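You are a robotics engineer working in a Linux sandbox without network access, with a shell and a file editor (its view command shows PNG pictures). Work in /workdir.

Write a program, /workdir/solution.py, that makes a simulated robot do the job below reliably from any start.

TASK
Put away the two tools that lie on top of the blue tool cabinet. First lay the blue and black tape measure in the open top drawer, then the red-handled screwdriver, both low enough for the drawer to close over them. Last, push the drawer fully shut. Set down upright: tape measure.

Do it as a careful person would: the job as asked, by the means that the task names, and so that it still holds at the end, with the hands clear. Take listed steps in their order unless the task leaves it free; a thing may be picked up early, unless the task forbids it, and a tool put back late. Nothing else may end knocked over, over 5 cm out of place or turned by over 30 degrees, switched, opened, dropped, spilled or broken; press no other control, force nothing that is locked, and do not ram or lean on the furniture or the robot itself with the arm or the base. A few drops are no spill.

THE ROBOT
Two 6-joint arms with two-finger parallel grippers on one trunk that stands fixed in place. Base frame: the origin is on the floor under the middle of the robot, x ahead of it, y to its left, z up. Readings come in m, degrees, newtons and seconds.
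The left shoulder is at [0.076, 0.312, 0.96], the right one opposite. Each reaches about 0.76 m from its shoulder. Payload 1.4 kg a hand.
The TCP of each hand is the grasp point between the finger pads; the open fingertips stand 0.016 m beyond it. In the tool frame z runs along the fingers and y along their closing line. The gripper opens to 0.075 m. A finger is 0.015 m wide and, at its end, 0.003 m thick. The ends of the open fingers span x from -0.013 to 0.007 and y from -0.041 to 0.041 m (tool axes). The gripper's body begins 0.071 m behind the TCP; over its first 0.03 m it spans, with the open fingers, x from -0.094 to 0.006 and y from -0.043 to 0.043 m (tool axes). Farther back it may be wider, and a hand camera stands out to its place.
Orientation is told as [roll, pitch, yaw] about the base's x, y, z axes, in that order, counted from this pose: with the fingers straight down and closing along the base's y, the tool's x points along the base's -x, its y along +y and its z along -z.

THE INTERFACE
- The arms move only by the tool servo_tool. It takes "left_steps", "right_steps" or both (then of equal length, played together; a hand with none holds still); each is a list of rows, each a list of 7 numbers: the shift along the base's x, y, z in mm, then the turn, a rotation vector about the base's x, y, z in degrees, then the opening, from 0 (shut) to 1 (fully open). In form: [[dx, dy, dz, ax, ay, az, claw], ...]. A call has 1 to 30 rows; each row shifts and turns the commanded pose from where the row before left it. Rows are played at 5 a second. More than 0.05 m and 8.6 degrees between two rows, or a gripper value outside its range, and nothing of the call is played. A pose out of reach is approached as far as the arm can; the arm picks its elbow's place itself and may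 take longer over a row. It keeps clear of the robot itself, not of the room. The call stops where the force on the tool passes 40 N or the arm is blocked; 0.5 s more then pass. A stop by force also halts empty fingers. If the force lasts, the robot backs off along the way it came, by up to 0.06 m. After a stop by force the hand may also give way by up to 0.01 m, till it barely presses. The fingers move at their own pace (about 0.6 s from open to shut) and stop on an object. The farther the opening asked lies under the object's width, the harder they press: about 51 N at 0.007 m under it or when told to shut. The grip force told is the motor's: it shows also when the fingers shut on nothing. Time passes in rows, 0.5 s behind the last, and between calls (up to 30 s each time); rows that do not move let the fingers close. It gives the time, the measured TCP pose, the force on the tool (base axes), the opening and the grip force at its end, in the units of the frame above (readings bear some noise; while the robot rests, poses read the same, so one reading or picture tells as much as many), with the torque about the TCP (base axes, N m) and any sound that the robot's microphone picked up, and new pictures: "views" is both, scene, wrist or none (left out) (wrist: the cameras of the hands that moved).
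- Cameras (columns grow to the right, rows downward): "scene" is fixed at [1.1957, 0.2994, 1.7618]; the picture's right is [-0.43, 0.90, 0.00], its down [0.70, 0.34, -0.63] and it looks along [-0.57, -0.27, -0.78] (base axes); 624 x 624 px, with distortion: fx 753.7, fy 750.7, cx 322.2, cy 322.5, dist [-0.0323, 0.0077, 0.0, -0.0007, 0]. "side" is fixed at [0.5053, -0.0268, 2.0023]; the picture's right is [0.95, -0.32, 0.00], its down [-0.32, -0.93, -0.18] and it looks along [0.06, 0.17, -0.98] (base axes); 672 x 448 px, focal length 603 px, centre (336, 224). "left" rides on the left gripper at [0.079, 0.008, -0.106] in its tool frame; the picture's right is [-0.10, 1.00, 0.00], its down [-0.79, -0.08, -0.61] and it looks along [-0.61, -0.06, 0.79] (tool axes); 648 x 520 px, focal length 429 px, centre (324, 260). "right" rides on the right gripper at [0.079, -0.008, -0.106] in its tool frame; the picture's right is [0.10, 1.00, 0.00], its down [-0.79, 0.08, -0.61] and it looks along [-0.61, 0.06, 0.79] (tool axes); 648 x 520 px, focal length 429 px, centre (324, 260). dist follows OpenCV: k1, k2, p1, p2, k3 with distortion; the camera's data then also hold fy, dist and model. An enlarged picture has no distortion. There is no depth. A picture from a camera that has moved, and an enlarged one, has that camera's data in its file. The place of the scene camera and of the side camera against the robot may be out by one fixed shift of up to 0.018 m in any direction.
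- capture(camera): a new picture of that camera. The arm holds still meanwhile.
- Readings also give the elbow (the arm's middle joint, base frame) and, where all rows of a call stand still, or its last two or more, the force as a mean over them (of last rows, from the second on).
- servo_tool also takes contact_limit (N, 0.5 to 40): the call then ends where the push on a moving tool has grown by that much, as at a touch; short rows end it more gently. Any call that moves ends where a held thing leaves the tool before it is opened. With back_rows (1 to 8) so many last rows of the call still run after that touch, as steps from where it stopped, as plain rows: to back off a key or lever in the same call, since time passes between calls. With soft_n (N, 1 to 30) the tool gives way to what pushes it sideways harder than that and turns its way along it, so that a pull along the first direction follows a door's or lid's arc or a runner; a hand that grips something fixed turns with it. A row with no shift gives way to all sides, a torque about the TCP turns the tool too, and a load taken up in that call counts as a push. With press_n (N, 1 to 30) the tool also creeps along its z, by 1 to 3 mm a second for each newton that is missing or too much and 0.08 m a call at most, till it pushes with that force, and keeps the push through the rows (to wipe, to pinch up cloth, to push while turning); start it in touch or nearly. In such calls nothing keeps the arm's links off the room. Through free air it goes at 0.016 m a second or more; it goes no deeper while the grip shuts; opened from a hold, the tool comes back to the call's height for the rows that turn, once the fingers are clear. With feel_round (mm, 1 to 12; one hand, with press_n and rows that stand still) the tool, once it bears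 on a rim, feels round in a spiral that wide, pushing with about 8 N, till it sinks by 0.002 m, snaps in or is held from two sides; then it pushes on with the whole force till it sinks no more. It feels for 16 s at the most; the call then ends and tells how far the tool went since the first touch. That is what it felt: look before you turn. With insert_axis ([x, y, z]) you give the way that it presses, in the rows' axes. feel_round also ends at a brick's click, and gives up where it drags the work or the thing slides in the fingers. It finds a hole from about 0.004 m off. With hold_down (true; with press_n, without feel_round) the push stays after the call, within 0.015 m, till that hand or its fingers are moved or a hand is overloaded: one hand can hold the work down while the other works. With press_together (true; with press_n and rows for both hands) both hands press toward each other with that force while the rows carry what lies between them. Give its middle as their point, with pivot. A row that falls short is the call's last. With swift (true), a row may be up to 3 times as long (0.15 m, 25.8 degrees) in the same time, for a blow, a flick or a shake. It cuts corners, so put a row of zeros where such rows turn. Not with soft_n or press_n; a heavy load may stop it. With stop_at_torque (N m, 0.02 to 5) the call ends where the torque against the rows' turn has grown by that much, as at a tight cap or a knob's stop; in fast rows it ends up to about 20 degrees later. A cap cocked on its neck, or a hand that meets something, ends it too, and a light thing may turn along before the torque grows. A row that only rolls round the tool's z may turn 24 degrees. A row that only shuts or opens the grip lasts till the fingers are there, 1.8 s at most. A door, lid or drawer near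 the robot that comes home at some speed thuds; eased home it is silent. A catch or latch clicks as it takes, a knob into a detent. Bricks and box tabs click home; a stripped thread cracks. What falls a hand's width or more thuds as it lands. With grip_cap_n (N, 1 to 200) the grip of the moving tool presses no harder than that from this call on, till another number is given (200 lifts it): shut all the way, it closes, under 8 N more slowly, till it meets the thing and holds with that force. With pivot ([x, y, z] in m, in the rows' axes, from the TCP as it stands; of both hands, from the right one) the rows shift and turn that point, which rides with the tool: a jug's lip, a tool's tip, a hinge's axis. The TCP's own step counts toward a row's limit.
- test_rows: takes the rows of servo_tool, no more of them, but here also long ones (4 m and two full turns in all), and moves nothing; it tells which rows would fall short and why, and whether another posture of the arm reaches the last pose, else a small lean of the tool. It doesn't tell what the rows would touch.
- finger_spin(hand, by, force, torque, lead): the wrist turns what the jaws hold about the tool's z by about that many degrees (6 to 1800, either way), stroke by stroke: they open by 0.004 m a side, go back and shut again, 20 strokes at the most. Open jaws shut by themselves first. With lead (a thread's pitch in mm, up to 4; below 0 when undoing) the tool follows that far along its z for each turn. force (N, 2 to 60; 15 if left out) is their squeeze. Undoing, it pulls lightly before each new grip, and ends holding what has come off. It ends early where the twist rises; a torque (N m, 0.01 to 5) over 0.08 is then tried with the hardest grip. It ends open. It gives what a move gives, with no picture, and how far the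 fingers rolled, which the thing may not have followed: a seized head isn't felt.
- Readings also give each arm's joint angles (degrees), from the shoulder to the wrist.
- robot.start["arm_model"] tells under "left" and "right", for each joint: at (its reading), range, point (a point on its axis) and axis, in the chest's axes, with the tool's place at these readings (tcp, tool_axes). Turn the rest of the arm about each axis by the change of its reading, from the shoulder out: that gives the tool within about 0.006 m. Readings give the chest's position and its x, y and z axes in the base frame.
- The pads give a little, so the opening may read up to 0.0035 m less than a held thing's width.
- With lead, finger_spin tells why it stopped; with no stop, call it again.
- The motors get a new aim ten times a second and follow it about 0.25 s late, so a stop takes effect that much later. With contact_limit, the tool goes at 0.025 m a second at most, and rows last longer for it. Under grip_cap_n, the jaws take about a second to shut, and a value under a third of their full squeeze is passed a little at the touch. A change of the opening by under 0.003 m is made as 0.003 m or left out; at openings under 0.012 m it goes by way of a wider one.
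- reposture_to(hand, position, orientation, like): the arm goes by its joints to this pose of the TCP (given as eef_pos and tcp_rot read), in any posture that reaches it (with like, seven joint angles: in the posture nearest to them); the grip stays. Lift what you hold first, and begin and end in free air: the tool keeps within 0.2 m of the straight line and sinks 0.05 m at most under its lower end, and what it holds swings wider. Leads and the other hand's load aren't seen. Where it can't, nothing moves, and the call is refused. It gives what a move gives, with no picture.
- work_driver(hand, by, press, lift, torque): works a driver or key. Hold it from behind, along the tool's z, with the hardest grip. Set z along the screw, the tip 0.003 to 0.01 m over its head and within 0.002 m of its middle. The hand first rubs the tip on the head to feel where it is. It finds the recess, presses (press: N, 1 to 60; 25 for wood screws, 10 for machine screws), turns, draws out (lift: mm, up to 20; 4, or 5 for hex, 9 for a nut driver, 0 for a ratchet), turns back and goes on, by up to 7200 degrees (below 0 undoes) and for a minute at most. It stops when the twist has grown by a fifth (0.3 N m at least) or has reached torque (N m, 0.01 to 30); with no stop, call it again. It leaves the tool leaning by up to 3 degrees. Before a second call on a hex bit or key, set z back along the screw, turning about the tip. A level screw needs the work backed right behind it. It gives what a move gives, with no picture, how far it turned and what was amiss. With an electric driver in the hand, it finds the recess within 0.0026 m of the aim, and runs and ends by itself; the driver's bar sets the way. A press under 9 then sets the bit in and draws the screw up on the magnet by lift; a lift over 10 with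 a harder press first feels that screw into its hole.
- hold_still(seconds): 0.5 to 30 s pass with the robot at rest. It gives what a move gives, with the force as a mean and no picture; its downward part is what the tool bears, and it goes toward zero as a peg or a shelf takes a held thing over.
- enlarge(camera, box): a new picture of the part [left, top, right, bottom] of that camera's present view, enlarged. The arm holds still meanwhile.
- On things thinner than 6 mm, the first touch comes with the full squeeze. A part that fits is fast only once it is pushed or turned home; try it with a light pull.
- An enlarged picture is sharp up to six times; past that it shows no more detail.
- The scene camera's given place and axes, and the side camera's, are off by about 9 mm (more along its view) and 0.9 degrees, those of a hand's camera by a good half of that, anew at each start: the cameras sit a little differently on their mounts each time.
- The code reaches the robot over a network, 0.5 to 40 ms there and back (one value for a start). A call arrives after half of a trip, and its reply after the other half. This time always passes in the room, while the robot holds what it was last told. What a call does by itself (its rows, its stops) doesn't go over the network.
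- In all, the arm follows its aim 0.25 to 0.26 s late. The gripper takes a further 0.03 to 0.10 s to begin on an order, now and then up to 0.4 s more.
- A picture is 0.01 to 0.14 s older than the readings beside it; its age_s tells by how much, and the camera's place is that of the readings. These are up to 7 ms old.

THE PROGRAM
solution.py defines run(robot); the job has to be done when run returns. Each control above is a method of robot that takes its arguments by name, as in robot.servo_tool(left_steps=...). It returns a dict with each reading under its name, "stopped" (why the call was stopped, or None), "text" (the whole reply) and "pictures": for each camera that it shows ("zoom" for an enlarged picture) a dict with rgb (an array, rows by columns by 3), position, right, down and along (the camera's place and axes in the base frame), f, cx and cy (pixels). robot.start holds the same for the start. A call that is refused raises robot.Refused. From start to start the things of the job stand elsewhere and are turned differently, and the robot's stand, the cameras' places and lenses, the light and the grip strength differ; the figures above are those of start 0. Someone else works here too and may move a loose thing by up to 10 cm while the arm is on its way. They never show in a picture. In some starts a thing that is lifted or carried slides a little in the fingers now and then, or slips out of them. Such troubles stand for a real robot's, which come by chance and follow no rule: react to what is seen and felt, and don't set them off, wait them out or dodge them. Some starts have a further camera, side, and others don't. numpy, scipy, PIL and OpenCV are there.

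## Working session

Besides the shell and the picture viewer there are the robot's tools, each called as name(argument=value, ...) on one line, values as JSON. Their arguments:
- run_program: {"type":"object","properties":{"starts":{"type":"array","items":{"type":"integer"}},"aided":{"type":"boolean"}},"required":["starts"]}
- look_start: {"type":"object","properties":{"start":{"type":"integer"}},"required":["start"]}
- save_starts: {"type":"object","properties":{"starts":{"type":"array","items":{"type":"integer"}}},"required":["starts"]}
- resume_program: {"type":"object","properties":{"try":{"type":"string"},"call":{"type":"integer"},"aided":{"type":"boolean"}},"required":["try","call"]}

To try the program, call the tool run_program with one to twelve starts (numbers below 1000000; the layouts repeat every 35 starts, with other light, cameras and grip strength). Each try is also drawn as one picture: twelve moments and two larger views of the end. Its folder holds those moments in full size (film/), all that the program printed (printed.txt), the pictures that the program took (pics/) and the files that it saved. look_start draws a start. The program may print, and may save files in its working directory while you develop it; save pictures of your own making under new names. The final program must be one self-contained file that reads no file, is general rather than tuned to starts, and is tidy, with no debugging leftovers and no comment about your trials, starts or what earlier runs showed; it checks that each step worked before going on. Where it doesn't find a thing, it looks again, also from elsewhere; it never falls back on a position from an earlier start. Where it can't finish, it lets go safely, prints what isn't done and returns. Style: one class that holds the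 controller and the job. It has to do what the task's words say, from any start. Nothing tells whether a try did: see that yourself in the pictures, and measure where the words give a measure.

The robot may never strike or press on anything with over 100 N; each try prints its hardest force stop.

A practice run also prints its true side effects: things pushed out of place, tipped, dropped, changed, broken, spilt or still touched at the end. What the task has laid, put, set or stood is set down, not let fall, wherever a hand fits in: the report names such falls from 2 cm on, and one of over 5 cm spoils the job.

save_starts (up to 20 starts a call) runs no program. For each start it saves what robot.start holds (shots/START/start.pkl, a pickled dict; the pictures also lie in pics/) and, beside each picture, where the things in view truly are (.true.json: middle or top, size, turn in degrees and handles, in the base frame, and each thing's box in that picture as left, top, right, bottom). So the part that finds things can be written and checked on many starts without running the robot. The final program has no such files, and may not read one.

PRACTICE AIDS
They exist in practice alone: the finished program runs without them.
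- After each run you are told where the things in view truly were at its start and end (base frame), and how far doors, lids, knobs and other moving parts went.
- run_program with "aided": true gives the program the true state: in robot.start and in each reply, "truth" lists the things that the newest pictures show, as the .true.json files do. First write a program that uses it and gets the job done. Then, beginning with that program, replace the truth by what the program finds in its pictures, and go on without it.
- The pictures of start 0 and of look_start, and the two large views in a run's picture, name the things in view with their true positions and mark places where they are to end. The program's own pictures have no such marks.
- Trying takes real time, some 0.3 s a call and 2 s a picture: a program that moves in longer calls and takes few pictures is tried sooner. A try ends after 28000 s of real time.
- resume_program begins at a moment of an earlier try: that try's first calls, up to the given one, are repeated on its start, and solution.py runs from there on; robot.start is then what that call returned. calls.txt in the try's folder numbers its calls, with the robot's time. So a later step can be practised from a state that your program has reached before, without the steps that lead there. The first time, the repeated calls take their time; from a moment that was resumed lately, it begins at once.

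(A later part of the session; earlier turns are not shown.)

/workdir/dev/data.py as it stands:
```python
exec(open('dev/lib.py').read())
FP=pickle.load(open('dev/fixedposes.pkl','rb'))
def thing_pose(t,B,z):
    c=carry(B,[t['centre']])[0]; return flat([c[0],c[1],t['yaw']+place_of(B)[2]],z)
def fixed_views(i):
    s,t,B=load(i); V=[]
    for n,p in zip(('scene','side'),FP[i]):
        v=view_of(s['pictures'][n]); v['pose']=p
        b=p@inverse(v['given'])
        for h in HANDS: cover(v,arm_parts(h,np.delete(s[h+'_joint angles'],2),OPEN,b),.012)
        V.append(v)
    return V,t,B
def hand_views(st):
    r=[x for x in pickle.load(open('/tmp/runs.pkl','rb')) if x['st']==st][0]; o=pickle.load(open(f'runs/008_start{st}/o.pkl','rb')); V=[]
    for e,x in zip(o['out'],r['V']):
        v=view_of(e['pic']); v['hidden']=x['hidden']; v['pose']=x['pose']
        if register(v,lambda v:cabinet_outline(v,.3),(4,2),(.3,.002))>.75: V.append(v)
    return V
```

```bash
cd /workdir && cat parts/p3_things.py; cat dev/log.py dev/show.py dev/build.sh dev/fake.py
```

```text
# ---------------------------------------------------------------- the things

# A thing's frame lies at its middle, with x along its length and z up as it normally rests.
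# Its marks are patches of its surface: point, normal, colour, whether it has that colour, area.
IS_BLUE, IS_RED, IS_BRIGHT, IS_GREEN = range(4)


def marks(points, normals, colour, coloured, area):
    points = np.asarray(points, float).reshape(-1, 3)
    columns = [np.broadcast_to(value, len(points)) for value in (colour, coloured, area)]
    return np.c_[points, np.broadcast_to(normals, points.shape), np.transpose(columns)]


def hoop(axis, centre, radius, count):
    """Points on a circle about the axis, and their outward normals."""
    normals = turn(axis, np.arange(count) * 360 / count)[:, :3, (axis + 1) % 3]
    return np.asarray(centre) + radius * normals, normals


def tape_marks():
    """A dark case with a blue disc on each side, partly covered by a label or a clip, and a blue button."""
    parts, button = [], np.array([0.022, 0, 0.0275])
    for y in (-0.016, 0.015):
        centre, side = (-0.002, y, 0), (0, np.sign(y), 0)
        parts += [marks(hoop(Y, centre, 0.0225, 16)[0], side, IS_BLUE, 1, 65e-6),
                  marks(hoop(Y, centre, 0.013, 8)[0], side, IS_BLUE, 0.6, 80e-6),
                  marks(hoop(Y, centre, 0.0325, 16)[0], side, IS_BLUE, 0, 65e-6),
                  marks(*hoop(Y, centre, 0.0265, 16), IS_BLUE, 0.8, 35e-6)]
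    for y in (-0.006, 0.006):
        band = marks(*hoop(Y, (0, y, 0), 0.034, 14), IS_BLUE, 0, 150e-6)
        parts.append(band[np.linalg.norm(band[:, :3] - button, axis=1) > 0.014])
    points, normals = hoop(Z, (0, 0, 0), 0.0055, 6)
    slope = turn(Y, 40)
    parts.append(marks(carry(slope, points) + button, carry(slope, 0.7 * normals + [0, 0, 0.7]), IS_BLUE, 1, 90e-6))
    return np.vstack(parts)


def screwdriver_marks():
    """A handle that is red at both ends and dark between, and a bright shaft."""
    parts = [marks(hoop(X, (x, 0, 0), radius, 6)[0], (sign, 0, 0), IS_RED, True, area)
             for x, radius, sign, area in ((-0.101, 0.008, -1, 100e-6), (0.001, 0.008, 1, 60e-6))]
    for x, radius, red, length in ((-0.096, 0.014, True, 0.009), (-0.088, 0.015, True, 0.009),
                                   (-0.079, 0.015, False, 0.012), (-0.054, 0.015, False, 0.03),
                                   (-0.029, 0.013, False, 0.012), (-0.019, 0.012, True, 0.012),
                                   (-0.005, 0.012, True, 0.012)):
        parts.append(marks(*hoop(X, (x, 0, 0), radius, 10), IS_RED, red, length * radius * 0.63))
    shaft = np.linspace((0.012, 0, -0.001), (0.085, 0, -0.003), 10)
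    return np.vstack(parts + [marks(shaft, (0, 0, 0), IS_BRIGHT, True, 50e-6)])


def strip_marks(length, width, colour):
    """A coloured strip, seen from either face, with a margin around it that has not that colour."""
    x, y = grid(np.linspace(-1, 1, 21) * (length / 2 - 0.003), np.linspace(-1, 1, 5))
    border = np.resize([0.0008, 0.0025, 0.0045], len(x)) * np.minimum(width / 0.015, 1)
    y = np.sign(y) * (width / 2 + np.where(np.abs(y) == 1, border, -border))
    ends, sides = grid(np.array([-0.005, -0.001, 0.001, 0.005]) + length / 2, np.array([-0.3, 0, 0.3]) * width)
    x, y = np.r_[x, ends, -ends], np.r_[y, sides, sides]
    inside = (np.abs(x) < length / 2) & (np.abs(y) < width / 2)
    return np.vstack([marks(np.c_[x, y, 0 * x], (0, 0, side), colour, inside, length * width / inside.sum())
                      for side in (1, -1)])


def block(half, radius):
    """Spheres of one radius that fill a box of these half sizes."""
    axes = [np.linspace(radius - h, h - radius, int(np.ceil((h - radius) / radius / 0.8)) + 1) for h in half]
    centres = np.stack(grid(*axes), -1)
    return np.c_[centres, np.full(len(centres), radius)]


TAPE, SCREWDRIVER, RULER, PENCIL = 'tape measure', 'screwdriver', 'ruler', 'pencil'
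HALF = {TAPE: np.array([0.036, 0.016, 0.0335]), SCREWDRIVER: np.array([0.102, 0.017, 0.0155]),
        RULER: np.array([0.156, 0.017, 0.0015]), PENCIL: np.array([0.086, 0.004, 0.004])}
MARKS = {TAPE: tape_marks(), SCREWDRIVER: screwdriver_marks(),
         RULER: strip_marks(0.312, 0.034, IS_BLUE), PENCIL: strip_marks(0.15, 0.007, IS_GREEN)}
BOXES = {name: [[-half, half]] for name, half in HALF.items()}
BOXES[SCREWDRIVER] = [[-HALF[SCREWDRIVER], (0.002, 0.017, 0.0155)], [(0, -0.004, -0.007), (0.102, 0.004, 0.003)]]
BODY = {TAPE: block(HALF[TAPE], 0.016),
        SCREWDRIVER: np.vstack([beads((-0.086, 0, 0, 0.0165), (-0.011, 0, 0, 0.014), 6),
                                beads((0.008, 0, -0.001, 0.004), (0.098, 0, -0.003, 0.004), 9)]),
        RULER: np.vstack([beads((-0.154, y, 0, 0.002), (0.154, y, 0, 0.002), 24) for y in (-0.015, 0.015)]),
        PENCIL: beads((-0.082, 0, 0, 0.004), (0.082, 0, 0, 0.004), 14)}
LEAST = {TAPE: (120, 0.45), SCREWDRIVER: (200, 0.5), RULER: (400, 0.3), PENCIL: (60, 0.15)}  # evidence, and its share


def surface_bounds(level, opening):
    """The corners of the mat on top, or of the part of the drawer's floor that lies in the open."""
    if level == TOP:
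        return np.array([(RIM_WIDTH - HALF_WIDTH, RIM_WIDTH), (HALF_WIDTH - RIM_WIDTH, DEPTH - RIM_WIDTH)])
    return np.array([(-DRAWER_HALF_WIDTH, DRAWER_INSIDE - opening), (DRAWER_HALF_WIDTH, 0.0)])


def room_within(spheres, bounds):
    """How far the spheres keep inside the bounds, seen from above."""
    inside = np.minimum(spheres[..., :2] - bounds[0], bounds[1] - spheres[..., :2]).min(-1)
    return (inside - spheres[..., 3]).min(-1)


def prepare(view, opening):
    """Adds to a view whose pose is known how far each pixel can see, and maps of the things' colours."""
    boxes, looks = cabinet_boxes(opening)
    size, step = view['hidden'].shape[::-1], 4
    coarse = size[0] // step, size[1] // step
    pixels = (np.indices(coarse[::-1])[::-1].reshape(2, -1).T + 0.5) * size / coarse - 0.5
    box, depth = first_hits(view['pose'][:3, 3], rays(view, pixels), boxes)
    plain = np.isfinite(depth) & (looks[box] == OTHER)
    depth, plain = (cv2.resize(image.reshape(coarse[::-1]).astype(np.float32), size, interpolation=cv2.INTER_NEAREST)
                    for image in (np.minimum(depth, 9), plain))
    red, green, blue = np.moveaxis(view['rgb'], -1, 0)
    light = view['rgb'].mean(-1)
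    around = cv2.medianBlur(np.clip(light, 0, 255).astype(np.uint8), 21)
    colours = [((blue - red) / (np.minimum(blue + red, 140) + 20) - 0.03) / 0.15, 
               (view['red'] - 0.08) / 0.14, (light / (around + 10.0) - 1.05) / 0.3,
               ((green - np.maximum(red, blue)) / (green + red + 20) - 0.02) / 0.06]
    view['colours'] = np.clip(np.stack(colours, -1), 0, 1).astype(np.float32)
    view['sight'] = cv2.dilate(depth, np.ones((5, 5)))
    view['plain'] = cv2.erode(plain, np.ones((9, 9))) > 0


def evidence(views, name, poses):
    """For each pose of the thing, how well the views bear it out, and how well they could at best."""
    patches = MARKS[name]
    colour, coloured, area = patches[:, 6].astype(int), patches[:, 7], patches[:, 8]
    points = carry(poses, patches[:, :3])
    normals = patches[:, 3:6] @ np.swapaxes(poses[:, :3, :3], 1, 2)
    score, possible = np.zeros(len(poses)), np.zeros(len(poses))
    for view in views:
        pixels, depth = project(view, points.reshape(-1, 3))
        pixels, depth = pixels.reshape(points.shape[:2] + (2,)), depth.reshape(points.shape[:2])
        toward = view['pose'][:3, 3] - poses[:, :3, 3]
        distance = np.linalg.norm(toward, axis=1)
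        facing = (normals @ (toward / distance[:, None])[..., None])[..., 0] + ~patches[:, 3:6].any(1)
        seen = (depth > 0.03) & (depth < sample(view['sight'], pixels) + 0.01) & (sample(view['hidden'], pixels) == 0)
        weight = 1e6 * area * np.maximum(facing, 0) * seen * np.minimum(view['focal'][0] / distance / 700, 2)[:, None]
        value = sample(view['colours'], pixels)[:, np.arange(len(patches)), colour]
        score += (weight * (coloured * (value - 0.4 * coloured) - 0.6 * (coloured == 0) * value)).sum(1)
        possible += (weight * coloured ** 2 * 0.6).sum(1)
    return score, possible


def search(views, name, level, rest, opening, random, known=None):
    """The likeliest pose of the thing on that level, lying as rest turns it; also its evidence."""
    lying = shift(0, 0, np.abs(rest[2, :3]) @ HALF[name]) @ rest
    bounds = surface_bounds(level, opening) + np.array([(-0.012, -0.012), (0.012, 0.012 if level == TOP else 0.1)])
    patches = MARKS[name][(MARKS[name][:, 7] > 0) & (MARKS[name][:, 6] != IS_BRIGHT)]
    starts = [np.zeros((0, 3))] if known is None else [place_of(known @ inverse(lying))[None]]
    for view in views:
        coloured = view['colours'][..., int(patches[0, 6])] > 0.6
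        pixels = np.argwhere(coloured & view['plain'] & (view['hidden'] == 0))[:, ::-1]
        pixels = pixels[random.permutation(len(pixels))[:4000]]
        spots = carry(lying, patches[random.integers(len(patches), size=len(pixels)), :3])
        headings = random.uniform(-180, 180, len(pixels))
        offsets = (turn(Z, headings)[:, :2, :2] @ spots[:, :2, None])[..., 0]
        places = np.c_[on_plane(view, pixels, level + spots[:, 2])[:, :2] - offsets, headings]
        starts.append(places[((places[:, :2] > bounds[0]) & (places[:, :2] < bounds[1])).all(1)][:900])

    def rate(places):
        poses = flat(places, level) @ lying
        fits = room_within(moved_spheres(poses, BODY[name]), bounds) > 0
        return evidence(views, name, poses)[0] - 1e5 * ~fits

    starts = np.vstack(starts)
    if not len(starts):
        return None, 0.0, 0.0
    spread = np.array([0.008, 0.008, 0.5 / HALF[name][0]])
    pose = flat(climb(rate, starts, spread, random), level) @ lying
    return (pose, *np.ravel(evidence(views, name, pose[None])))
np.set_printoptions(suppress=True,linewidth=250)
_LOG=open('log.txt','w')
def LOG(*a): print(*a,file=_LOG,flush=True)
def EXTRA(s): return '%.0fs '%s['clock']+' '.join(l[:110] for l in s['text'].split('\n') if l.strip() and not l.startswith(('left_','right_','clock','chest','left joints','right joints','stops so far')))[:200]
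_TN={'tape measure':'tape measure','screwdriver':'cross screwdriver','ruler':'ruler','pencil':'pencil'}
def _things(s):
    t=s.get('truth')
    if t is None: return {}
    t=t['things'] if isinstance(t,dict) else t
    return {x['name']:x for x in t}
_SEEN={}
def LOGSTATE(j,r):
    j.state['_new']=0
    _SEEN.update(_things(r))
def TRUTH(j,name,pose):
    _SEEN.update(_things(j.state) if j.state.get('_new',1) else {}); j.state['_new']=0
    T0=_things(j.robot.start)
    if not T0 or pose is None: return ''
    d=T0['top tool cabinet drawer inside']; B=inverse(flat([*d['top'][:2],d['yaw']])@shift(0,.081,0))
    t=_SEEN.get(_TN[name])
    if t is None: return '(no truth)'
    c=carry(B,[t['centre']])[0]; yaw=wrap(t['yaw']+place_of(B)[2])
    return 'TRUE %s yaw %.0f tilt %s foot %.4f | err mm %s yaw %.0f'%(c.round(3),yaw,t['tilt'],t['foot_top_z'][0],((pose[:3,3]-c)*1000).round(),wrap(place_of(pose)[2]-yaw,180))
def PREDICT(j,name):
    c,f=on_mat(name,j.things[name]); st,_=strokes(name,c,f,j.axis(),j.stroke[None],50); out=[]
    for mu in (.15,.5):
        cs,fs=pushed(name,c,f,st,mu); m=cs[0,-1]-fs[0,-1]*FOOTPRINT[name][0]; out.append('(%.3f %.3f %.0f)'%(m.real,m.imag,np.degrees(np.angle(fs[0,-1]))))
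    return 'predict '+' '.join(out)
_ST=[]
def STROKELOG(j,name,k):
    import pickle
    T0=_things(j.robot.start)
    if not T0: return
    d=T0['top tool cabinet drawer inside']; B=inverse(flat([*d['top'][:2],d['yaw']])@shift(0,.081,0))
    _SEEN.update(_things(j.state)); tr={}
    for n in (name,RULER):
        t=_SEEN.get(_TN[n]); tr[n]=(carry(B,[t['centre']])[0],wrap(t['yaw']+place_of(B)[2]),t['tilt'],t['foot_top_z'][0])
    if k==0: _ST.append(dict(name=name,stroke=j.stroke,axis=j.axis(),pose=j.things[name],true=[]))
    _ST[-1]['true'].append(tr); pickle.dump(_ST,open('strokes.pkl','wb'))
import sys,glob,re
# show.py run [level]: compact log
d=sorted(glob.glob('runs/*'))[-1] if sys.argv[1]=='-' else sorted(glob.glob(f'runs/*{sys.argv[1]}'))[-1]
lv=int(sys.argv[2]) if len(sys.argv)>2 else 0; last={}
print(d)
for l in open(d+'/log.txt'):
    l=re.sub(r'stops so far: \d+, the hardest at \d+ N ?','',l); l=re.sub(r'\s+',' ',l.rstrip()).replace('[ ','[').replace(' ]',']').replace('np.float64','')
    if l.startswith(' play'):
        if lv<2 and not re.search(r'\d+s \S',l): continue
        if lv<2 and 'changed by as much' in l: continue
    if lv<2 and l.startswith((' fingers','calib','look')) and not re.search(r'\d+s \S',l): continue
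    if l.startswith('spot'):
        m=re.match(r'spot (\D+) (True|False) \S+ \S+ (\[.*?\]|False)',l); key=m.group(1); val=m.group(2,3)
        if lv<2 and (last.get(key)==val or (key=='pencil')): continue
        if lv<1 and key=='ruler' and m.group(2)=='True' and key in last: continue
        last[key]=val
    if lv<1 and l.startswith(('in stroke',)): continue
    print(l[:260 if lv else 200])
cd /workdir; cat parts/p*.py dev/log.py > solution.py; python3 -m py_compile solution.py && rm -rf __pycache__ && echo built
exec(open('dev/data.py').read())
def LOG(*a): pass
def EXTRA(s): return ''
TN={TAPE:'tape measure',SCREWDRIVER:'cross screwdriver',RULER:'ruler',PENCIL:'pencil'}
class Fake:
    def __init__(s,start): s.start=start
def job(i):
    s,t,B=load(i); j=Job(Fake(s)); j.base={h:B for h in HANDS}; j.opening=.3
    j.hand=min(HANDS,key=lambda h:np.linalg.norm(carry(B,[YAW_AXIS[h]])[0,:2]-(0,.2)))
    j.things={n:thing_pose(t[TN[n]],B,TOP+HALF[n][2]) for n in (TAPE,SCREWDRIVER)}
    j.things[RULER]=flat([-.074,-.1197,16],FLOOR+.0015); j.things[PENCIL]=flat([-.152,-.2347,0],FLOOR+.004)
    if j.hand=='right': j.things[RULER]=j.things[RULER]@turn(Z,180)
    return j
def TRUTH(*a): return ''
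def PREDICT(*a): return ''
def LOGSTATE(*a): pass
def STROKELOG(*a): pass
```

```bash
cd /workdir && python3 dev/show.py 012_start14 1 | cut -c1-230 | tail -60; ls runs/012_start14 runs/012_start14/film
```

```text
runs/012_start14
cabinet 428 0.3000000000000002 [(0.92), (0.98)]
adjust [0.97 0.94 0.97 0.94 0.94 0.94 0.98] [1.1 -0.6 -0.1 -13.7 1.6 2.4 -0. 0.8 -0.6 -1.7 -0.1 3.6 -0. 0.6 0.3 5.9 -0.6 -12. -0.6]
spot ruler True 2886 0.61 [-0.077 -0.122 16.537 0.853] TRUE [-0.074 -0.124 0.854] yaw 16 tilt 0 foot 0.8520 | err mm [-3. 2. -1.] yaw 1
spot tape measure True 630 0.94 [-0.213 0.086 91.287 0.993] TRUE [-0.21 0.084 0.993] yaw 90 tilt 1 foot 0.9600 | err mm [-3. 3. 0.] yaw 1
spot screwdriver True 1347 0.87 [0.047 0.087 -2.258 0.975] TRUE [0.05 0.088 0.975] yaw -3 tilt 0 foot 0.9600 | err mm [-3. -1. 0.] yaw 1
stow tape measure False 1.47
spot ruler True 3835 0.61 [-0.077 -0.124 -165.499 0.853] TRUE [-0.074 -0.124 0.854] yaw 16 tilt 0 foot 0.8520 | err mm [-3. 0. -1.] yaw -1
spot tape measure True 1141 0.74 [-0.213 0.087 90.11 0.993] TRUE [-0.21 0.084 0.993] yaw 90 tilt 1 foot 0.9600 | err mm [-3. 3. 0.] yaw 0
spot screwdriver True 1856 0.91 [0.048 0.087 -2.45 0.975] TRUE [0.05 0.088 0.975] yaw -3 tilt 0 foot 0.9600 | err mm [-3. -1. 0.] yaw 1
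picked tape measure TRUE [-0.212 0.084 0.993] yaw 82 tilt 1 foot 0.9600 | err mm [-0. 1. -2.] yaw 0
spot ruler True 4805 0.6 [-0.072 -0.121 -164.765 0.853] TRUE [-0.074 -0.124 0.854] yaw 16 tilt 0 foot 0.8520 | err mm [3. 4. -1.] yaw -1
touch False -0.0037 [0.3 0.1]
touch False -0.0027 [4. 1.2]
spot ruler True 4879 0.64 [-0.076 -0.122 -163.787 0.853] TRUE [-0.074 -0.124 0.854] yaw 16 tilt 0 foot 0.8520 | err mm [-2. 3. -1.] yaw 0
spot tape measure True 501 0.87 [-0.201 -0.073 -2.663 0.886] TRUE [-0.203 -0.075 0.886] yaw -2 tilt 1 foot 0.8520 | err mm [2. 2. -1.] yaw -1
spot screwdriver True 1753 0.62 [0.047 0.089 -3.988 0.975] TRUE [0.05 0.088 0.975] yaw -3 tilt 0 foot 0.9600 | err mm [-3. 1. 0.] yaw -1
stow tape measure True 1.8
spot ruler True 4790 0.63 [-0.076 -0.122 -163.776 0.853] TRUE [-0.074 -0.124 0.854] yaw 16 tilt 0 foot 0.8520 | err mm [-2. 2. -1.] yaw 0
stow screwdriver False -inf
spot ruler True 4792 0.64 [-0.076 -0.121 -163.754 0.853] TRUE [-0.074 -0.124 0.854] yaw 16 tilt 0 foot 0.8520 | err mm [-2. 3. -1.] yaw 0
spot ruler True 7270 0.71 [-0.077 -0.122 15.371 0.853] TRUE [-0.074 -0.124 0.854] yaw 16 tilt 0 foot 0.8520 | err mm [-3. 2. -1.] yaw -1
spot tape measure True 1069 0.68 [-0.206 -0.076 -2.051 0.886] TRUE [-0.203 -0.075 0.886] yaw -2 tilt 1 foot 0.8520 | err mm [-3. -2. -1.] yaw -0
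spot screwdriver True 1711 0.81 [0.047 0.087 -2.15 0.975] TRUE [0.05 0.088 0.975] yaw -3 tilt 0 foot 0.9600 | err mm [-3. -1. 0.] yaw 1
touch False -0.0028 [1.6 -0.8]
picked ruler TRUE [-0.074 -0.125 0.854] yaw 16 tilt 0 foot 0.8520 | err mm [-1. 2. -1.] yaw -1
inspect 7025 [0.5 0.64] [-0.2 -0.3 -0.2 0.8 -0.7 6.5] TRUE [-0.075 -0.126 1.012] yaw 15 tilt 1 foot 1.0070 | err mm [2. 5. -5.] yaw 0
spot tape measure True 411 0.77 [-0.204 -0.073 -3.447 0.886] TRUE [-0.203 -0.075 0.886] yaw -2 tilt 1 foot 0.8520 | err mm [-1. 2. -1.] yaw -1
spot screwdriver True 1648 0.59 [0.047 0.089 -3.882 0.975] TRUE [0.05 0.088 0.975] yaw -3 tilt 0 foot 0.9600 | err mm [-3. 1. 0.] yaw -1
stow screwdriver False -inf
stroke [24.141 0.03 3.724 0.15 -0.305 3.751 24.682] [-0.095] predict (-0.032 0.174 42) (-0.043 0.162 41)
inspect 5939 [0.36 0.54] [-0.4 0.6 0.7 2.3 0.4 -1.4] TRUE [-0.021 -0.064 1.04] yaw 45 tilt 65 foot 1.0110 | err mm [2. 2. -3.] yaw 0
spot tape measure True 352 0.75 [-0.24 -0.033 -161.289 0.886] TRUE [-0.203 -0.075 0.886] yaw -2 tilt 1 foot 0.8520 | err mm [-37. 42. -1.] yaw 21
stroke [26.459 0.026 0.957 0.15 0.478 6.116 22.299] [-0.085] predict (-0.034 0.172 46) (-0.042 0.162 45)
at stroke TRUE [-0.016 -0.061 0.999] yaw 48 tilt 68 foot 0.9630 | err mm [3. 2. -3.] yaw 0
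in stroke TRUE [-0.122 0.026 0.994] yaw 47 tilt 69 foot 0.9600 | err mm [0. 4. -2.] yaw 0 lag [7. -8. 6.]
inspect 5291 [0.62 0.66] [-0. 0.4 -0. 0. -0.1 0.1] TRUE [-0.112 0.023 1.036] yaw 48 tilt 69 foot 1.0010 | err mm [2. 2. -2.] yaw 0
spot tape measure True 852 0.8 [-0.203 -0.074 -5.371 0.886] TRUE [-0.203 -0.075 0.886] yaw -2 tilt 1 foot 0.8520 | err mm [-0. 1. -1.] yaw -3
spot screwdriver True 1115 0.9 [-0.017 0.147 -37.04 0.975] TRUE [-0.013 0.147 0.975] yaw -37 tilt 0 foot 0.9600 | err mm [-5. 0. 0.] yaw -0
stow screwdriver False -inf
stroke [-64.982 0.034 15.831 0.15 -25.835 9.103 15.162] [-0.028] predict (-0.067 0.070 -0) (-0.101 0.069 -6)
 play 45 tcp [-0.1943 0.1283 1.0914] err [49.2 -211.1 22.5] F [-1.9, -1.0, -1.7] gap 0.0 127s stopped in row 24 (left hand): the held thing left the tool; the commanded pose is now the measured one
SETBACK the ruler has slipped out of the fingers
spot ruler True 2238 0.53 [-0.048 0.107 -173.34 0.961] TRUE [-0.046 0.106 0.969] yaw 6 tilt 9 foot 0.9600 | err mm [-2. 0. -8.] yaw 1
spot tape measure True 551 0.78 [-0.204 -0.073 -2.27 0.886] TRUE [-0.203 -0.075 0.886] yaw -2 tilt 1 foot 0.8520 | err mm [-1. 2. -1.] yaw -0
spot screwdriver True 871 0.83 [-0.015 0.147 -35.511 0.975] TRUE [-0.012 0.146 0.975] yaw -37 tilt 1 foot 0.9570 | err mm [-3. 1. 0.] yaw 1
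SETBACK the ruler cannot be grasped where it lies
spot ruler True 2281 0.54 [-0.048 0.107 -172.968 0.961] TRUE [-0.046 0.106 0.969] yaw 6 tilt 9 foot 0.9600 | err mm [-2. 1. -8.] yaw 1
spot screwdriver True 853 0.87 [-0.013 0.147 -34.879 0.975] TRUE [-0.012 0.146 0.975] yaw -37 tilt 1 foot 0.9570 | err mm [-1. 1. 0.] yaw 2
SETBACK the ruler cannot be grasped where it lies
spot ruler True 2275 0.53 [-0.048 0.107 -173.004 0.961] TRUE [-0.046 0.106 0.969] yaw 6 tilt 9 foot 0.9600 | err mm [-2. 1. -8.] yaw 1
SETBACK the ruler cannot be grasped where it lies
spot ruler True 2270 0.53 [-0.048 0.107 -173.011 0.961] TRUE [-0.046 0.106 0.969] yaw 6 tilt 9 foot 0.9600 | err mm [-2. 1. -8.] yaw 1
spot screwdriver True 851 0.87 [-0.013 0.147 -34.857 0.975] TRUE [-0.012 0.146 0.975] yaw -37 tilt 1 foot 0.9570 | err mm [-1. 1. 0.] yaw 2
SETBACK the ruler cannot be grasped where it lies
spot ruler True 2267 0.53 [-0.048 0.107 -173.136 0.961] TRUE [-0.046 0.106 0.969] yaw 6 tilt 9 foot 0.9600 | err mm [-2. 1. -8.] yaw 1
SETBACK the ruler cannot be grasped where it lies
runs/012_start14:
calls.txt
film
film.png
log.txt
pics
printed.txt
solution.py
strokes.pkl

runs/012_start14/film:
00_0s.png
01_14s.png
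02_38s.png
03_47s.png
04_62s.png
05_76s.png
06_85s.png
07_97s.png
08_110s.png
09_127s.png
10_134s.png
11_142s.png
```

```bash
cd /workdir && for r in 012_start0 012_start17; do python3 dev/show.py $r 1 | grep -E "SETBACK|picked|stroke \[|left the tool|inspect|touch|pushed" | cut -c1-210; done; grep -n "play\|fingers" runs/012_start14/log.txt | sed -n 20,60p | cut -c1-170
```

```text
picked tape measure TRUE [-0.105 0.108 0.994] yaw 148 tilt 0 foot 0.9600 | err mm [1. 1. -2.] yaw 0
touch True 0.004 [1.2 0.]
picked tape measure TRUE [-0.134 -0.065 0.887] yaw -173 tilt 6 foot 0.8520 | err mm [5. 1. -0.] yaw 1
 play 10 tcp [-0.1919 -0.0757 0.9923] err [48.1 -0.6 -34.2] F [-3.6, 3.3, -2.4] gap 0.0 94s stopped in row 7 (left hand): the held thing left the tool; the commanded pose is now the measured one
SETBACK the tape measure has slipped out of the fingers
touch True 0.0059 [0.8 -1.]
picked ruler TRUE [-0.074 -0.124 0.854] yaw 16 tilt 0 foot 0.8520 | err mm [3. -0. 7.] yaw -1
 play 10 tcp [-0.2145 -0.1634 0.9447] err [-0.7 -0.9 -80.] F [-0.1, -0.1, 1.0] gap 0.0 113s stopped in row 5 (left hand): the held thing left the tool; the commanded pose is now the measured one
SETBACK the ruler has slipped out of the fingers
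touch True 0.0055 [0.6 -0.5]
picked ruler TRUE [-0.08 -0.123 0.854] yaw 16 tilt 1 foot 0.8520 | err mm [3. 2. 6.] yaw -0
inspect 9310 [0.59 0.72] [0.1 0.8 0.8 3. 1.2 4.] TRUE [-0.077 -0.126 1.007] yaw 16 tilt 1 foot 1.0040 | err mm [3. 3. 0.] yaw -1
stroke [48.199 0.006 -13.187 0.15 -24.473 3.863 26.051] [-0.067] predict (0.110 0.228 18) (0.101 0.225 18)
inspect 4639 [0.45 0.55] [0. -0.9 0.8 2.6 0.5 0.4] TRUE [0.082 -0.032 1.03] yaw 46 tilt 64 foot 1.0030 | err mm [4. 1. 2.] yaw 0
stroke [48.199 0.006 -13.187 0.15 -24.473 3.863 26.051] [-0.057] predict (0.110 0.228 18) (0.101 0.225 18)
inspect 3634 [0.36 0.52] [-0.9 0.7 0.3 0.1 -0. -2.5] TRUE [-0.023 0.127 1.021] yaw 24 tilt 65 foot 0.9900 | err mm [4. -1. 2.] yaw -0
stroke [-37.055 0.11 14.799 0.15 -14.062 4.234 26.565] [-0.034] predict (0.085 0.124 -13) (0.070 0.129 -14)
inspect 5518 [0.54 0.58] [0.7 -0.2 -1.1 -0.9 -0.1 1.8] TRUE [0.098 0.314 1.026] yaw -31 tilt 61 foot 0.9990 | err mm [4. 3. -0.] yaw -1
stroke [-37.099 0.11 13.65 0.15 -13.783 4.14 24.923] [-0.024] predict (0.085 0.123 -14) (0.071 0.127 -14)
inspect 5429 [0.5 0.55] [0.4 0.3 -0.4 -0.3 -1.7 -0.2] TRUE [-0.013 0.193 1.027] yaw -19 tilt 65 foot 1.0020 | err mm [4. 3. -1.] yaw -1
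inspect 9775 [0.56 0.71] [-0.3 0.4 -0.8 -0.5 -0. 3.9] TRUE [-0.077 -0.122 1.01] yaw 14 tilt 1 foot 1.0080 | err mm [3. 3. -3.] yaw 0
touch False -0.003 [2.4 -1.8]
touch True -0.0019 [2.3 -2.7]
picked screwdriver TRUE [0.063 0.133 0.975] yaw -9 tilt 21 foot 0.9540 | err mm [3. 2. 1.] yaw -0
inspect 2234 [0.06 0.54] [0.1 6.1 -0.5 7.2 1.4 -1.1] TRUE [-0.151 -0.15 0.997] yaw 1 tilt 22 foot 0.9750 | err mm [-4. 3. -8.] yaw -0
touch False 0.0006 [3. -4.1]
pushed True -0.0035
touch True 0.003 [4.3 0.7]
picked ruler TRUE [-0.074 -0.121 0.854] yaw 15 tilt 0 foot 0.8520 | err mm [5. 0. 5.] yaw -0
inspect 7438 [0.36 0.64] [-0.1 0.3 -0.7 7.6 0.9 2.9] TRUE [-0.079 -0.122 1.004] yaw 15 tilt 2 foot 0.9960 | err mm [1. 2. -3.] yaw 1
stroke [51.882 0.028 8.084 0.15 -12.329 4.239 30.] [-0.031] predict (-0.223 0.193 -104) (-0.224 0.189 -102)
inspect 6769 [0.55 0.6] [-0.3 -0.1 0.8 -0.2 -3.1 -0.9] TRUE [-0.03 0.089 1.059] yaw 97 tilt 59 foot 1.0340 | err mm [-1. 3. 4.] yaw 0
stroke [52.141 0.023 7.74 0.15 -8.872 3.888 22.777] [-0.022] predict (-0.221 0.189 -113) (-0.221 0.188 -113)
inspect 4966 [0.57 0.67] [-1.1 0. 0.1 -2.7 -0.1 0.9] TRUE [-0.18 0.051 1.061] yaw 89 tilt 67 foot 1.0340 | err mm [-1. 3. 0.] yaw 1
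stroke [-61.541 0.076 -9.488 0.143 15.608 3.988 15.159] [0.053] predict (-0.235 0.095 -116) (-0.228 0.091 -126)
inspect 5355 [0.45 0.61] [0.7 0.6 0.7 -0.5 -0.9 -0.9] TRUE [-0.281 0.26 1.066] yaw -10 tilt 72 foot 1.0360 | err mm [0. -2. -2.] yaw 0
stroke [-63.962 0.076 -7.894 0.134 13.332 4.242 13.942] [0.063] predict (-0.238 0.099 -117) (-0.232 0.096 -121)
inspect 3931 [0.41 0.57] [0.2 0.1 -0.8 2.6 0.9 -2.2] TRUE [-0.277 0.181 1.064] yaw -24 tilt 73 foot 1.0370 | err mm [-1. -2. -1.] yaw 0
inspect 7773 [0.6 0.65] [0.2 -0.9 -0.4 2.9 -0.2 4.7] TRUE [-0.078 -0.124 1.018] yaw 11 tilt 1 foot 1.0140 | err mm [0. 0. -4.] yaw 1
touch False -0.0029 [2.7 2.3]
picked tape measure TRUE [-0.233 0.103 0.994] yaw -108 tilt 0 foot 0.9600 | err mm [-3. 2. 2.] yaw -0
touch False 0.0039 [4.2 1.6]
touch False 0.0014 [3. 0.7]
picked ruler TRUE [-0.079 -0.119 0.854] yaw 11 tilt 0 foot 0.8520 | err mm [5. 1. 6.] yaw 0
inspect 7430 [0.36 0.65] [-0.3 0.7 0.3 5.3 -0.4 1.2] TRUE [-0.082 -0.121 1.003] yaw 11 tilt 2 foot 0.9950 | err mm [1. -1. 1.] yaw 0
stroke [-38.468 0.065 45. 0.131 8.137 5.963 20.91] [-0.198] predict (0.098 0.074 3) (0.071 0.067 -9)
inspect 5917 [0.43 0.59] [1.1 -0.5 -0.6 4.2 -1.1 6.4] TRUE [-0.006 0.191 1.021] yaw -4 tilt 68 foot 0.9850 | err mm [1. 4. 2.] yaw -1
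stroke [-41.124 0.064 43.122 0.133 5.281 7.311 19.614] [-0.185] predict (0.094 0.074 4) (0.065 0.068 -8)
inspect 6557 [0.5 0.53] [0.3 0.5 -0.5 0.2 -1.8 -1.1] TRUE [-0.093 0.13 1.042] yaw -11 tilt 71 foot 1.0040 | err mm [0. 4. -4.] yaw 0
stroke [49.216 0.016 -2.152 0.15 -17.085 3.618 18.008] [-0.154] predict (-0.010 0.164 61) (-0.013 0.157 60)
 play 47 tcp [-0.029 -0.0483 1.063] err [-102.8 130.9 13.7] F [0.0, 0.2, -0.3] gap 0.0 225s stopped in row 27 (left hand): the held thing left the tool; the commanded pose is now the measured one
SETBACK the ruler has slipped out of the fingers
SETBACK the ruler cannot be grasped where it lies
SETBACK the ruler cannot be grasped where it lies
SETBACK the ruler cannot be grasped where it lies
SETBACK the ruler cannot be grasped where it lies
SETBACK the ruler cannot be grasped where it lies
41:  play 1  tcp [-0.2102 -0.0718  1.0226] err [-0.2 -0.4 -3.9] F [2.6, 0.0, -1.6] gap 0.0317 62s 
46:  play 1  tcp [-0.2101 -0.0716  1.025 ] err [-0.1 -0.2 -1.5] F [1.2, -0.9, -4.8] gap 0.0317 64s 
47:  play 10  tcp [-0.2138 -0.073   0.9167] err [-3.8 -1.6  5.2] F [1.1, -0.1, 0.1] gap 0.0317 66s 
48:  play 1  tcp [-0.211  -0.0715  0.9123] err [-1.  -0.1  0.8] F [-4.1, 2.6, -2.8] gap 0.0317 67s 
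49:  play 8 {'contact_limit': 8} tcp [-0.2097 -0.0713  0.8878] err [0.3 0.1 4.3] F [-2.7, 0.7, -0.2] gap 0.0317 70s 
51:  play 3 {'contact_limit': 8} tcp [-0.206  -0.0702  0.8888] err [ 4.   1.2 10.3] F [-0.1, 1.6, 1.0] gap 0.0317 71s 
53:  play 1  tcp [-0.2051 -0.0703  0.8897] err [ 0.9 -0.1  0.9] F [-1.7, 1.7, -1.4] gap 0.0317 71s 
54:  fingers 0.052 0.0516 0.1 73s 
55:  play 6  tcp [-0.187  -0.0664  0.9566] err [13.9  2.5 21.4] F [3.9, -1.8, -2.6] gap 0.0516 74s 
56:  play 5  tcp [-0.207  -0.0687  1.0319] err [3.1 2.8 6.9] F [0.1, 0.1, -1.8] gap 0.0516 76s 
74:  fingers 0.056 0.0557 0.1 82s 
75:  play 7  tcp [-0.2093 -0.1607  0.9483] err [ 1.3 -0.2  3.6] F [-2.5, 2.8, 0.4] gap 0.0557 84s 
76:  play 1  tcp [-0.2103 -0.1611  0.9457] err [ 0.3 -0.5  1. ] F [-3.6, 5.9, -0.4] gap 0.0557 85s 
82:  play 1  tcp [-0.2115 -0.1589  0.9431] err [ 0.6  0.4 -1.7] F [2.9, -4.5, -0.3] gap 0.0557 87s 
83:  play 5  tcp [-0.2138 -0.1606  0.8846] err [-1.7 -1.3  1.9] F [-0.9, -0.5, 2.3] gap 0.0557 89s 
84:  play 1  tcp [-0.2124 -0.1585  0.8819] err [-0.2  0.8 -0.8] F [-3.3, 2.9, 2.0] gap 0.0557 89s 
85:  play 7 {'contact_limit': 8} tcp [-0.2106 -0.1601  0.8619] err [ 1.6 -0.8  5.2] F [0.5, -0.1, 5.6] gap 0.0557 91s 
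87:  play 1  tcp [-0.2098 -0.1604  0.8623] err [ 0.7 -0.3  0.4] F [-1.5, 1.2, 1.7] gap 0.0557 92s 
88:  fingers 0 0.0326 58.1 94s 
90:  play 5  tcp [-0.2138 -0.1582  0.8899] err [-1.6  1.1 -4.8] F [-0.6, 1.3, -4.0] gap 0.0326 95s 
91:  play 9  tcp [-0.2115 -0.1594  1.0239] err [ 0.6 -0.1 -0.8] F [-1.7, 0.8, -3.3] gap 0.0326 97s 
99:  play 14  tcp [-0.1297 -0.1494  1.0537] err [-0.3  0.2 -0.6] F [1.8, -0.9, 1.9] gap 0.0326 104s 
100:  play 1  tcp [-0.129  -0.1504  1.0541] err [ 0.4 -0.8 -0.2] F [-2.4, 0.0, -0.5] gap 0.0326 104s 
107:  play 2  tcp [-0.1181 -0.155   1.066 ] err [ 0.  -0.7  1.9] F [-5.0, 3.8, -1.9] gap 0.0326 108s 
108:  play 3  tcp [-0.1184 -0.155   1.0395] err [-0.3 -0.7 -0.6] F [-2.1, 2.4, 0.9] gap 0.0326 109s 
109:  play 3  tcp [-0.1176 -0.1529  1.0184] err [0.6 1.4 0.3] F [0.1, -0.2, 2.9] gap 0.0326 110s 
111:  play 31  tcp [-0.2245 -0.0644  1.0113] err [ 5.2 -6.7  2.8] F [3.2, -3.0, 0.0] gap 0.0326 117s 
112:  play 31  tcp [-0.2278 -0.0613  1.0119] err [ 2.  -3.5  3.3] F [3.2, -2.8, -1.1] gap 0.0326 117s 
114:  play 3  tcp [-0.2145 -0.0702  1.0112] err [ 0.9 -0.   2.7] F [-4.0, 2.7, -0.4] gap 0.0326 118s 
115:  play 3  tcp [-0.2152 -0.069   1.0546] err [0.2 1.2 0.1] F [-0.4, -1.2, -5.2] gap 0.0326 120s 
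123:  play 45  tcp [-0.1943  0.1283  1.0914] err [  49.2 -211.1   22.5] F [-1.9, -1.0, -1.7] gap 0.0 127s stopped in row 24 (left hand): the held thing left the tool; the
124:SETBACK the ruler has slipped out of the fingers
130:  fingers 0.056 0.0559 0.0 130s 
137:  fingers 0.056 0.0559 0.1 134s 
144:  fingers 0.056 0.0559 0.0 136s 
151:  fingers 0.056 0.0559 0.0 139s 
158:  fingers 0.056 0.0559 0.1 142s 
```

```bash
cd /workdir && python3 dev/show.py 012_start0 2 | grep -v "^calib\|spot pencil\|^look" | sed -n 10,85p | cut -c1-175; cat runs/012_start0/printed.txt | tail -20
```

```text
 play 10 tcp [-0.1233 0.0985 1.1242] err [0.4 0.6 2.1] F [-9.5, 2.2, -6.8] gap 0.075 36s
adjust [0.84 0.88 0.74 0.96 0.88 0.95 0.6] [-0.1 -0.3 0.2 12. 5.2 3.2 -0.1 0.7 -0.7 0.2 -0.7 -2.4 0.1 0.1 0.1 0.4 0.8 -0. 3.1]
spot ruler True 7259 0.65 [-0.072 -0.122 -164.659 0.853] TRUE [-0.074 -0.124 0.854] yaw 16 tilt 0 foot 0.8520 | err mm [2. 2. -1.] yaw -1
spot tape measure True 446 0.58 [-0.101 0.112 141.077 0.993] TRUE [-0.105 0.107 0.993] yaw 145 tilt 1 foot 0.9600 | err mm [4. 5. 0.] yaw -4
spot screwdriver True 2823 0.86 [0.169 0.122 -19.017 0.975] TRUE [0.17 0.12 0.975] yaw -18 tilt 0 foot 0.9600 | err mm [-1. 2. 0.] yaw -1
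stow tape measure False 2.39
 fingers 0.075 0.075 0.1 40s
 play 7 tcp [-0.1347 0.1381 1.0581] err [-0.7 -0.5 -2.9] F [1.1, -0.5, 1.0] gap 0.075 42s
 play 1 tcp [-0.1333 0.1382 1.0587] err [0.7 -0.4 -2.2] F [4.5, 0.7, 2.9] gap 0.075 42s
spot ruler True 6225 0.66 [-0.072 -0.122 15.341 0.853] TRUE [-0.074 -0.124 0.854] yaw 16 tilt 0 foot 0.8520 | err mm [2. 2. -1.] yaw -1
spot tape measure True 832 0.56 [-0.104 0.109 148.045 0.993] TRUE [-0.105 0.107 0.993] yaw 145 tilt 1 foot 0.9600 | err mm [1. 2. 0.] yaw 3
spot screwdriver True 2725 0.85 [0.169 0.122 -19.017 0.975] TRUE [0.17 0.12 0.975] yaw -18 tilt 0 foot 0.9600 | err mm [-1. 2. 0.] yaw -1
 play 3 tcp [-0.1406 0.132 1.0618] err [0.1 0.2 0.9] F [10.0, 1.4, 5.6] gap 0.075 45s
 play 8 tcp [-0.1052 0.1088 1.0025] err [-1. -0.2 3.] F [-0.8, 1.0, 1.7] gap 0.075 47s
 play 1 tcp [-0.1044 0.1095 0.9999] err [-0.2 0.4 0.4] F [-1.0, 0.0, 1.8] gap 0.075 48s
 fingers 0 0.0318 50.7 50s
picked tape measure TRUE [-0.105 0.108 0.994] yaw 148 tilt 0 foot 0.9600 | err mm [1. 1. -2.] yaw 0
 play 4 tcp [-0.1092 0.1094 1.0173] err [-5. 0.3 -12.2] F [-8.4, 0.4, -7.1] gap 0.0318 51s
 play 16 tcp [-0.1364 -0.0589 1.0227] err [-1.4 1.3 -3.8] F [-4.3, 3.5, -5.1] gap 0.0318 55s
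 play 1 tcp [-0.134 -0.0587 1.019] err [1. 1.5 -7.5] F [-5.6, 2.4, -7.1] gap 0.0318 56s
 play 1 tcp [-0.1349 -0.0613 1.0225] err [0.1 -1.2 -4.] F [8.3, -4.9, 1.5] gap 0.0317 56s
spot ruler True 7079 0.61 [-0.073 -0.122 -164.534 0.853] TRUE [-0.074 -0.124 0.854] yaw 16 tilt 0 foot 0.8520 | err mm [1. 2. -1.] yaw -1
spot screwdriver True 2477 0.75 [0.169 0.122 -19.017 0.975] TRUE [0.17 0.12 0.975] yaw -18 tilt 0 foot 0.9600 | err mm [-1. 2. 0.] yaw -1
 play 1 tcp [-0.1356 -0.0591 1.026] err [-0.6 1. -0.5] F [0.1, -0.9, -3.3] gap 0.0317 58s
 play 10 tcp [-0.1405 -0.0578 0.9093] err [-5.5 2.4 -2.2] F [-5.5, 3.1, -3.6] gap 0.0317 61s
 play 1 tcp [-0.1343 -0.0606 0.9185] err [0.7 -0.5 7.] F [-8.5, 4.2, -4.0] gap 0.0317 62s
 play 1 tcp [-0.1349 -0.0608 0.9138] err [0.1 -0.7 2.3] F [1.0, -0.4, -1.5] gap 0.0317 62s
 play 1 tcp [-0.1342 -0.0603 0.9131] err [0.8 -0.1 1.6] F [1.5, -1.9, -0.3] gap 0.0317 63s
 play 8 {'contact_limit': 8} tcp [-0.1338 -0.0601 0.8955] err [1.2 0. 12.] F [-2.3, 1.1, -1.0] gap 0.0317 65s stopped in row 8 (left hand): the force on the tool changed by as
touch True 0.004 [1.2 0.]
 fingers 0.052 0.0517 0.2 67s
 play 6 tcp [-0.1351 -0.0615 0.9316] err [-0.9 -0.6 -3.8] F [-2.7, 2.1, -3.4] gap 0.0517 68s
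 play 7 tcp [-0.1355 -0.0561 1.0294] err [0.1 3. 3.4] F [-6.6, 5.2, -4.4] gap 0.0517 70s
spot ruler True 10348 0.72 [-0.072 -0.121 15.562 0.853] TRUE [-0.074 -0.124 0.854] yaw 16 tilt 0 foot 0.8520 | err mm [2. 3. -1.] yaw -0
spot tape measure True 306 0.67 [-0.292 0.023 23.228 0.993] TRUE [-0.135 -0.062 0.886] yaw 179 tilt 1 foot 0.8520 | err mm [-157. 85. 107.] yaw 24
spot screwdriver True 2606 0.86 [0.169 0.122 -19.017 0.975] TRUE [0.17 0.12 0.975] yaw -18 tilt 0 foot 0.9600 | err mm [-1. 2. 0.] yaw -1
stow tape measure False 2.39
 fingers 0.075 0.0747 0.0 73s
 play 12 tcp [-0.3311 0.0031 1.0612] err [0.7 -2.5 0.2] F [0.5, 0.4, -0.5] gap 0.0747 76s
 play 1 tcp [-0.3312 0.0056 1.0603] err [0.6 -0.1 -0.6] F [1.4, -4.4, 3.0] gap 0.0747 77s
spot ruler True 8793 0.67 [-0.072 -0.121 15.562 0.853] TRUE [-0.074 -0.124 0.854] yaw 16 tilt 0 foot 0.8520 | err mm [2. 3. -1.] yaw -0
spot tape measure True 1035 0.81 [-0.135 -0.059 179.369 0.886] TRUE [-0.135 -0.062 0.886] yaw 179 tilt 1 foot 0.8520 | err mm [-0. 3. -1.] yaw 0
spot screwdriver True 2298 0.79 [0.169 0.122 -19.017 0.975] TRUE [0.17 0.12 0.975] yaw -18 tilt 0 foot 0.9600 | err mm [-1. 2. 0.] yaw -1
 play 9 tcp [-0.1812 -0.0794 0.9496] err [-1.2 -0.6 1.2] F [-4.3, 1.9, -0.1] gap 0.0747 81s
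 play 1 tcp [-0.1799 -0.0789 0.9489] err [0.2 -0.1 0.5] F [-8.0, 8.0, -3.2] gap 0.0747 81s
spot ruler True 8869 0.72 [-0.072 -0.122 -164.151 0.853] TRUE [-0.074 -0.124 0.854] yaw 16 tilt 0 foot 0.8520 | err mm [2. 2. -1.] yaw -0
spot tape measure True 932 0.62 [-0.13 -0.062 -179.335 0.886] TRUE [-0.135 -0.062 0.886] yaw 179 tilt 1 foot 0.8520 | err mm [5. -0. -1.] yaw 2
spot screwdriver True 1816 0.83 [0.169 0.122 -19.017 0.975] TRUE [0.17 0.12 0.975] yaw -18 tilt 0 foot 0.9600 | err mm [-1. 2. 0.] yaw -1
 play 2 tcp [-0.1771 -0.0755 0.9431] err [-0. 1.4 -5.3] F [1.5, -2.2, 0.2] gap 0.0747 84s
 play 1 tcp [-0.1769 -0.0771 0.9472] err [0.1 -0.2 -1.2] F [1.1, -0.5, -0.6] gap 0.0747 84s
 play 8 tcp [-0.1283 -0.0631 0.9005] err [2.1 -1. 9.] F [-4.7, 3.5, 0.8] gap 0.0747 87s
 play 1 tcp [-0.1308 -0.064 0.8922] err [-0.4 -1.9 0.7] F [0.8, -0.2, 1.9] gap 0.0747 87s
 play 1 tcp [-0.1309 -0.0596 0.8903] err [-0.5 2.5 -1.2] F [-2.7, 2.5, -0.4] gap 0.0747 88s
 play 1 tcp [-0.1301 -0.0644 0.8909] err [0.3 -2.2 -0.6] F [-3.7, 2.0, -0.2] gap 0.0747 89s
 fingers 0 0.032 51.1 90s
picked tape measure TRUE [-0.134 -0.065 0.887] yaw -173 tilt 6 foot 0.8520 | err mm [5. 1. -0.] yaw 1
 play 4 tcp [-0.1377 -0.0579 0.9045] err [-7.2 4.3 -17.] F [-0.6, 1.3, -5.3] gap 0.032 92s
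 play 10 tcp [-0.1919 -0.0757 0.9923] err [48.1 -0.6 -34.2] F [-3.6, 3.3, -2.4] gap 0.0 94s stopped in row 7 (left hand): the held thing left the tool; the commanded pose is n
SETBACK the tape measure has slipped out of the fingers
spot ruler True 9680 0.67 [-0.071 -0.123 15.483 0.853] TRUE [-0.074 -0.124 0.854] yaw 16 tilt 0 foot 0.8520 | err mm [3. 1. -1.] yaw -1
spot tape measure True 706 0.66 [-0.164 -0.06 -178.06 0.886] TRUE [-0.168 -0.062 0.886] yaw -180 tilt 1 foot 0.8520 | err mm [4. 2. -1.] yaw 2
spot screwdriver True 2278 0.72 [0.169 0.122 -18.22 0.975] TRUE [0.17 0.12 0.975] yaw -18 tilt 0 foot 0.9600 | err mm [-1. 2. 0.] yaw -0
stow tape measure True 0.79
spot ruler True 9731 0.68 [-0.071 -0.123 15.483 0.853] TRUE [-0.074 -0.124 0.854] yaw 16 tilt 0 foot 0.8520 | err mm [3. 1. -1.] yaw -1
spot tape measure True 695 0.65 [-0.164 -0.06 -178.06 0.886] TRUE [-0.168 -0.062 0.886] yaw -180 tilt 1 foot 0.8520 | err mm [4. 2. -1.] yaw 2
spot screwdriver True 2278 0.72 [0.169 0.122 -18.22 0.975] TRUE [0.17 0.12 0.975] yaw -18 tilt 0 foot 0.9600 | err mm [-1. 2. 0.] yaw -0
stow screwdriver False -inf
spot ruler True 9664 0.67 [-0.071 -0.123 15.483 0.853] TRUE [-0.074 -0.124 0.854] yaw 16 tilt 0 foot 0.8520 | err mm [3. 1. -1.] yaw -1
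spot tape measure True 699 0.68 [-0.169 -0.06 -178.994 0.886] TRUE [-0.168 -0.062 0.886] yaw -180 tilt 1 foot 0.8520 | err mm [-1. 2. -1.] yaw 1
spot screwdriver True 2296 0.73 [0.169 0.122 -18.22 0.975] TRUE [0.17 0.12 0.975] yaw -18 tilt 0 foot 0.9600 | err mm [-1. 2. 0.] yaw -0
 fingers 0.056 0.056 0.1 100s
 play 7 tcp [-0.2147 -0.162 0.9469] err [-0.9 0.5 2.2] F [-3.7, 5.4, -1.8] gap 0.056 102s
 play 1 tcp [-0.2125 -0.1651 0.9459] err [1.3 -2.6 1.2] F [-5.2, 9.4, -2.2] gap 0.056 103s
spot ruler True 8556 0.67 [-0.071 -0.123 15.483 0.853] TRUE [-0.074 -0.124 0.854] yaw 16 tilt 0 foot 0.8520 | err mm [3. 1. -1.] yaw -1
spot tape measure True 1822 0.86 [-0.164 -0.062 177.121 0.886] TRUE [-0.168 -0.062 0.886] yaw -180 tilt 1 foot 0.8520 | err mm [4. 0. -1.] yaw -3
spot screwdriver True 1930 0.8 [0.17 0.121 -18.907 0.975] TRUE [0.17 0.12 0.975] yaw -18 tilt 0 foot 0.9600 | err mm [-0. 1. 0.] yaw -1
Trying again, as the tape measure has slipped out of the fingers.
Trying again, as the ruler has slipped out of the fingers.
Both tools are in the drawer, and it is shut.
```

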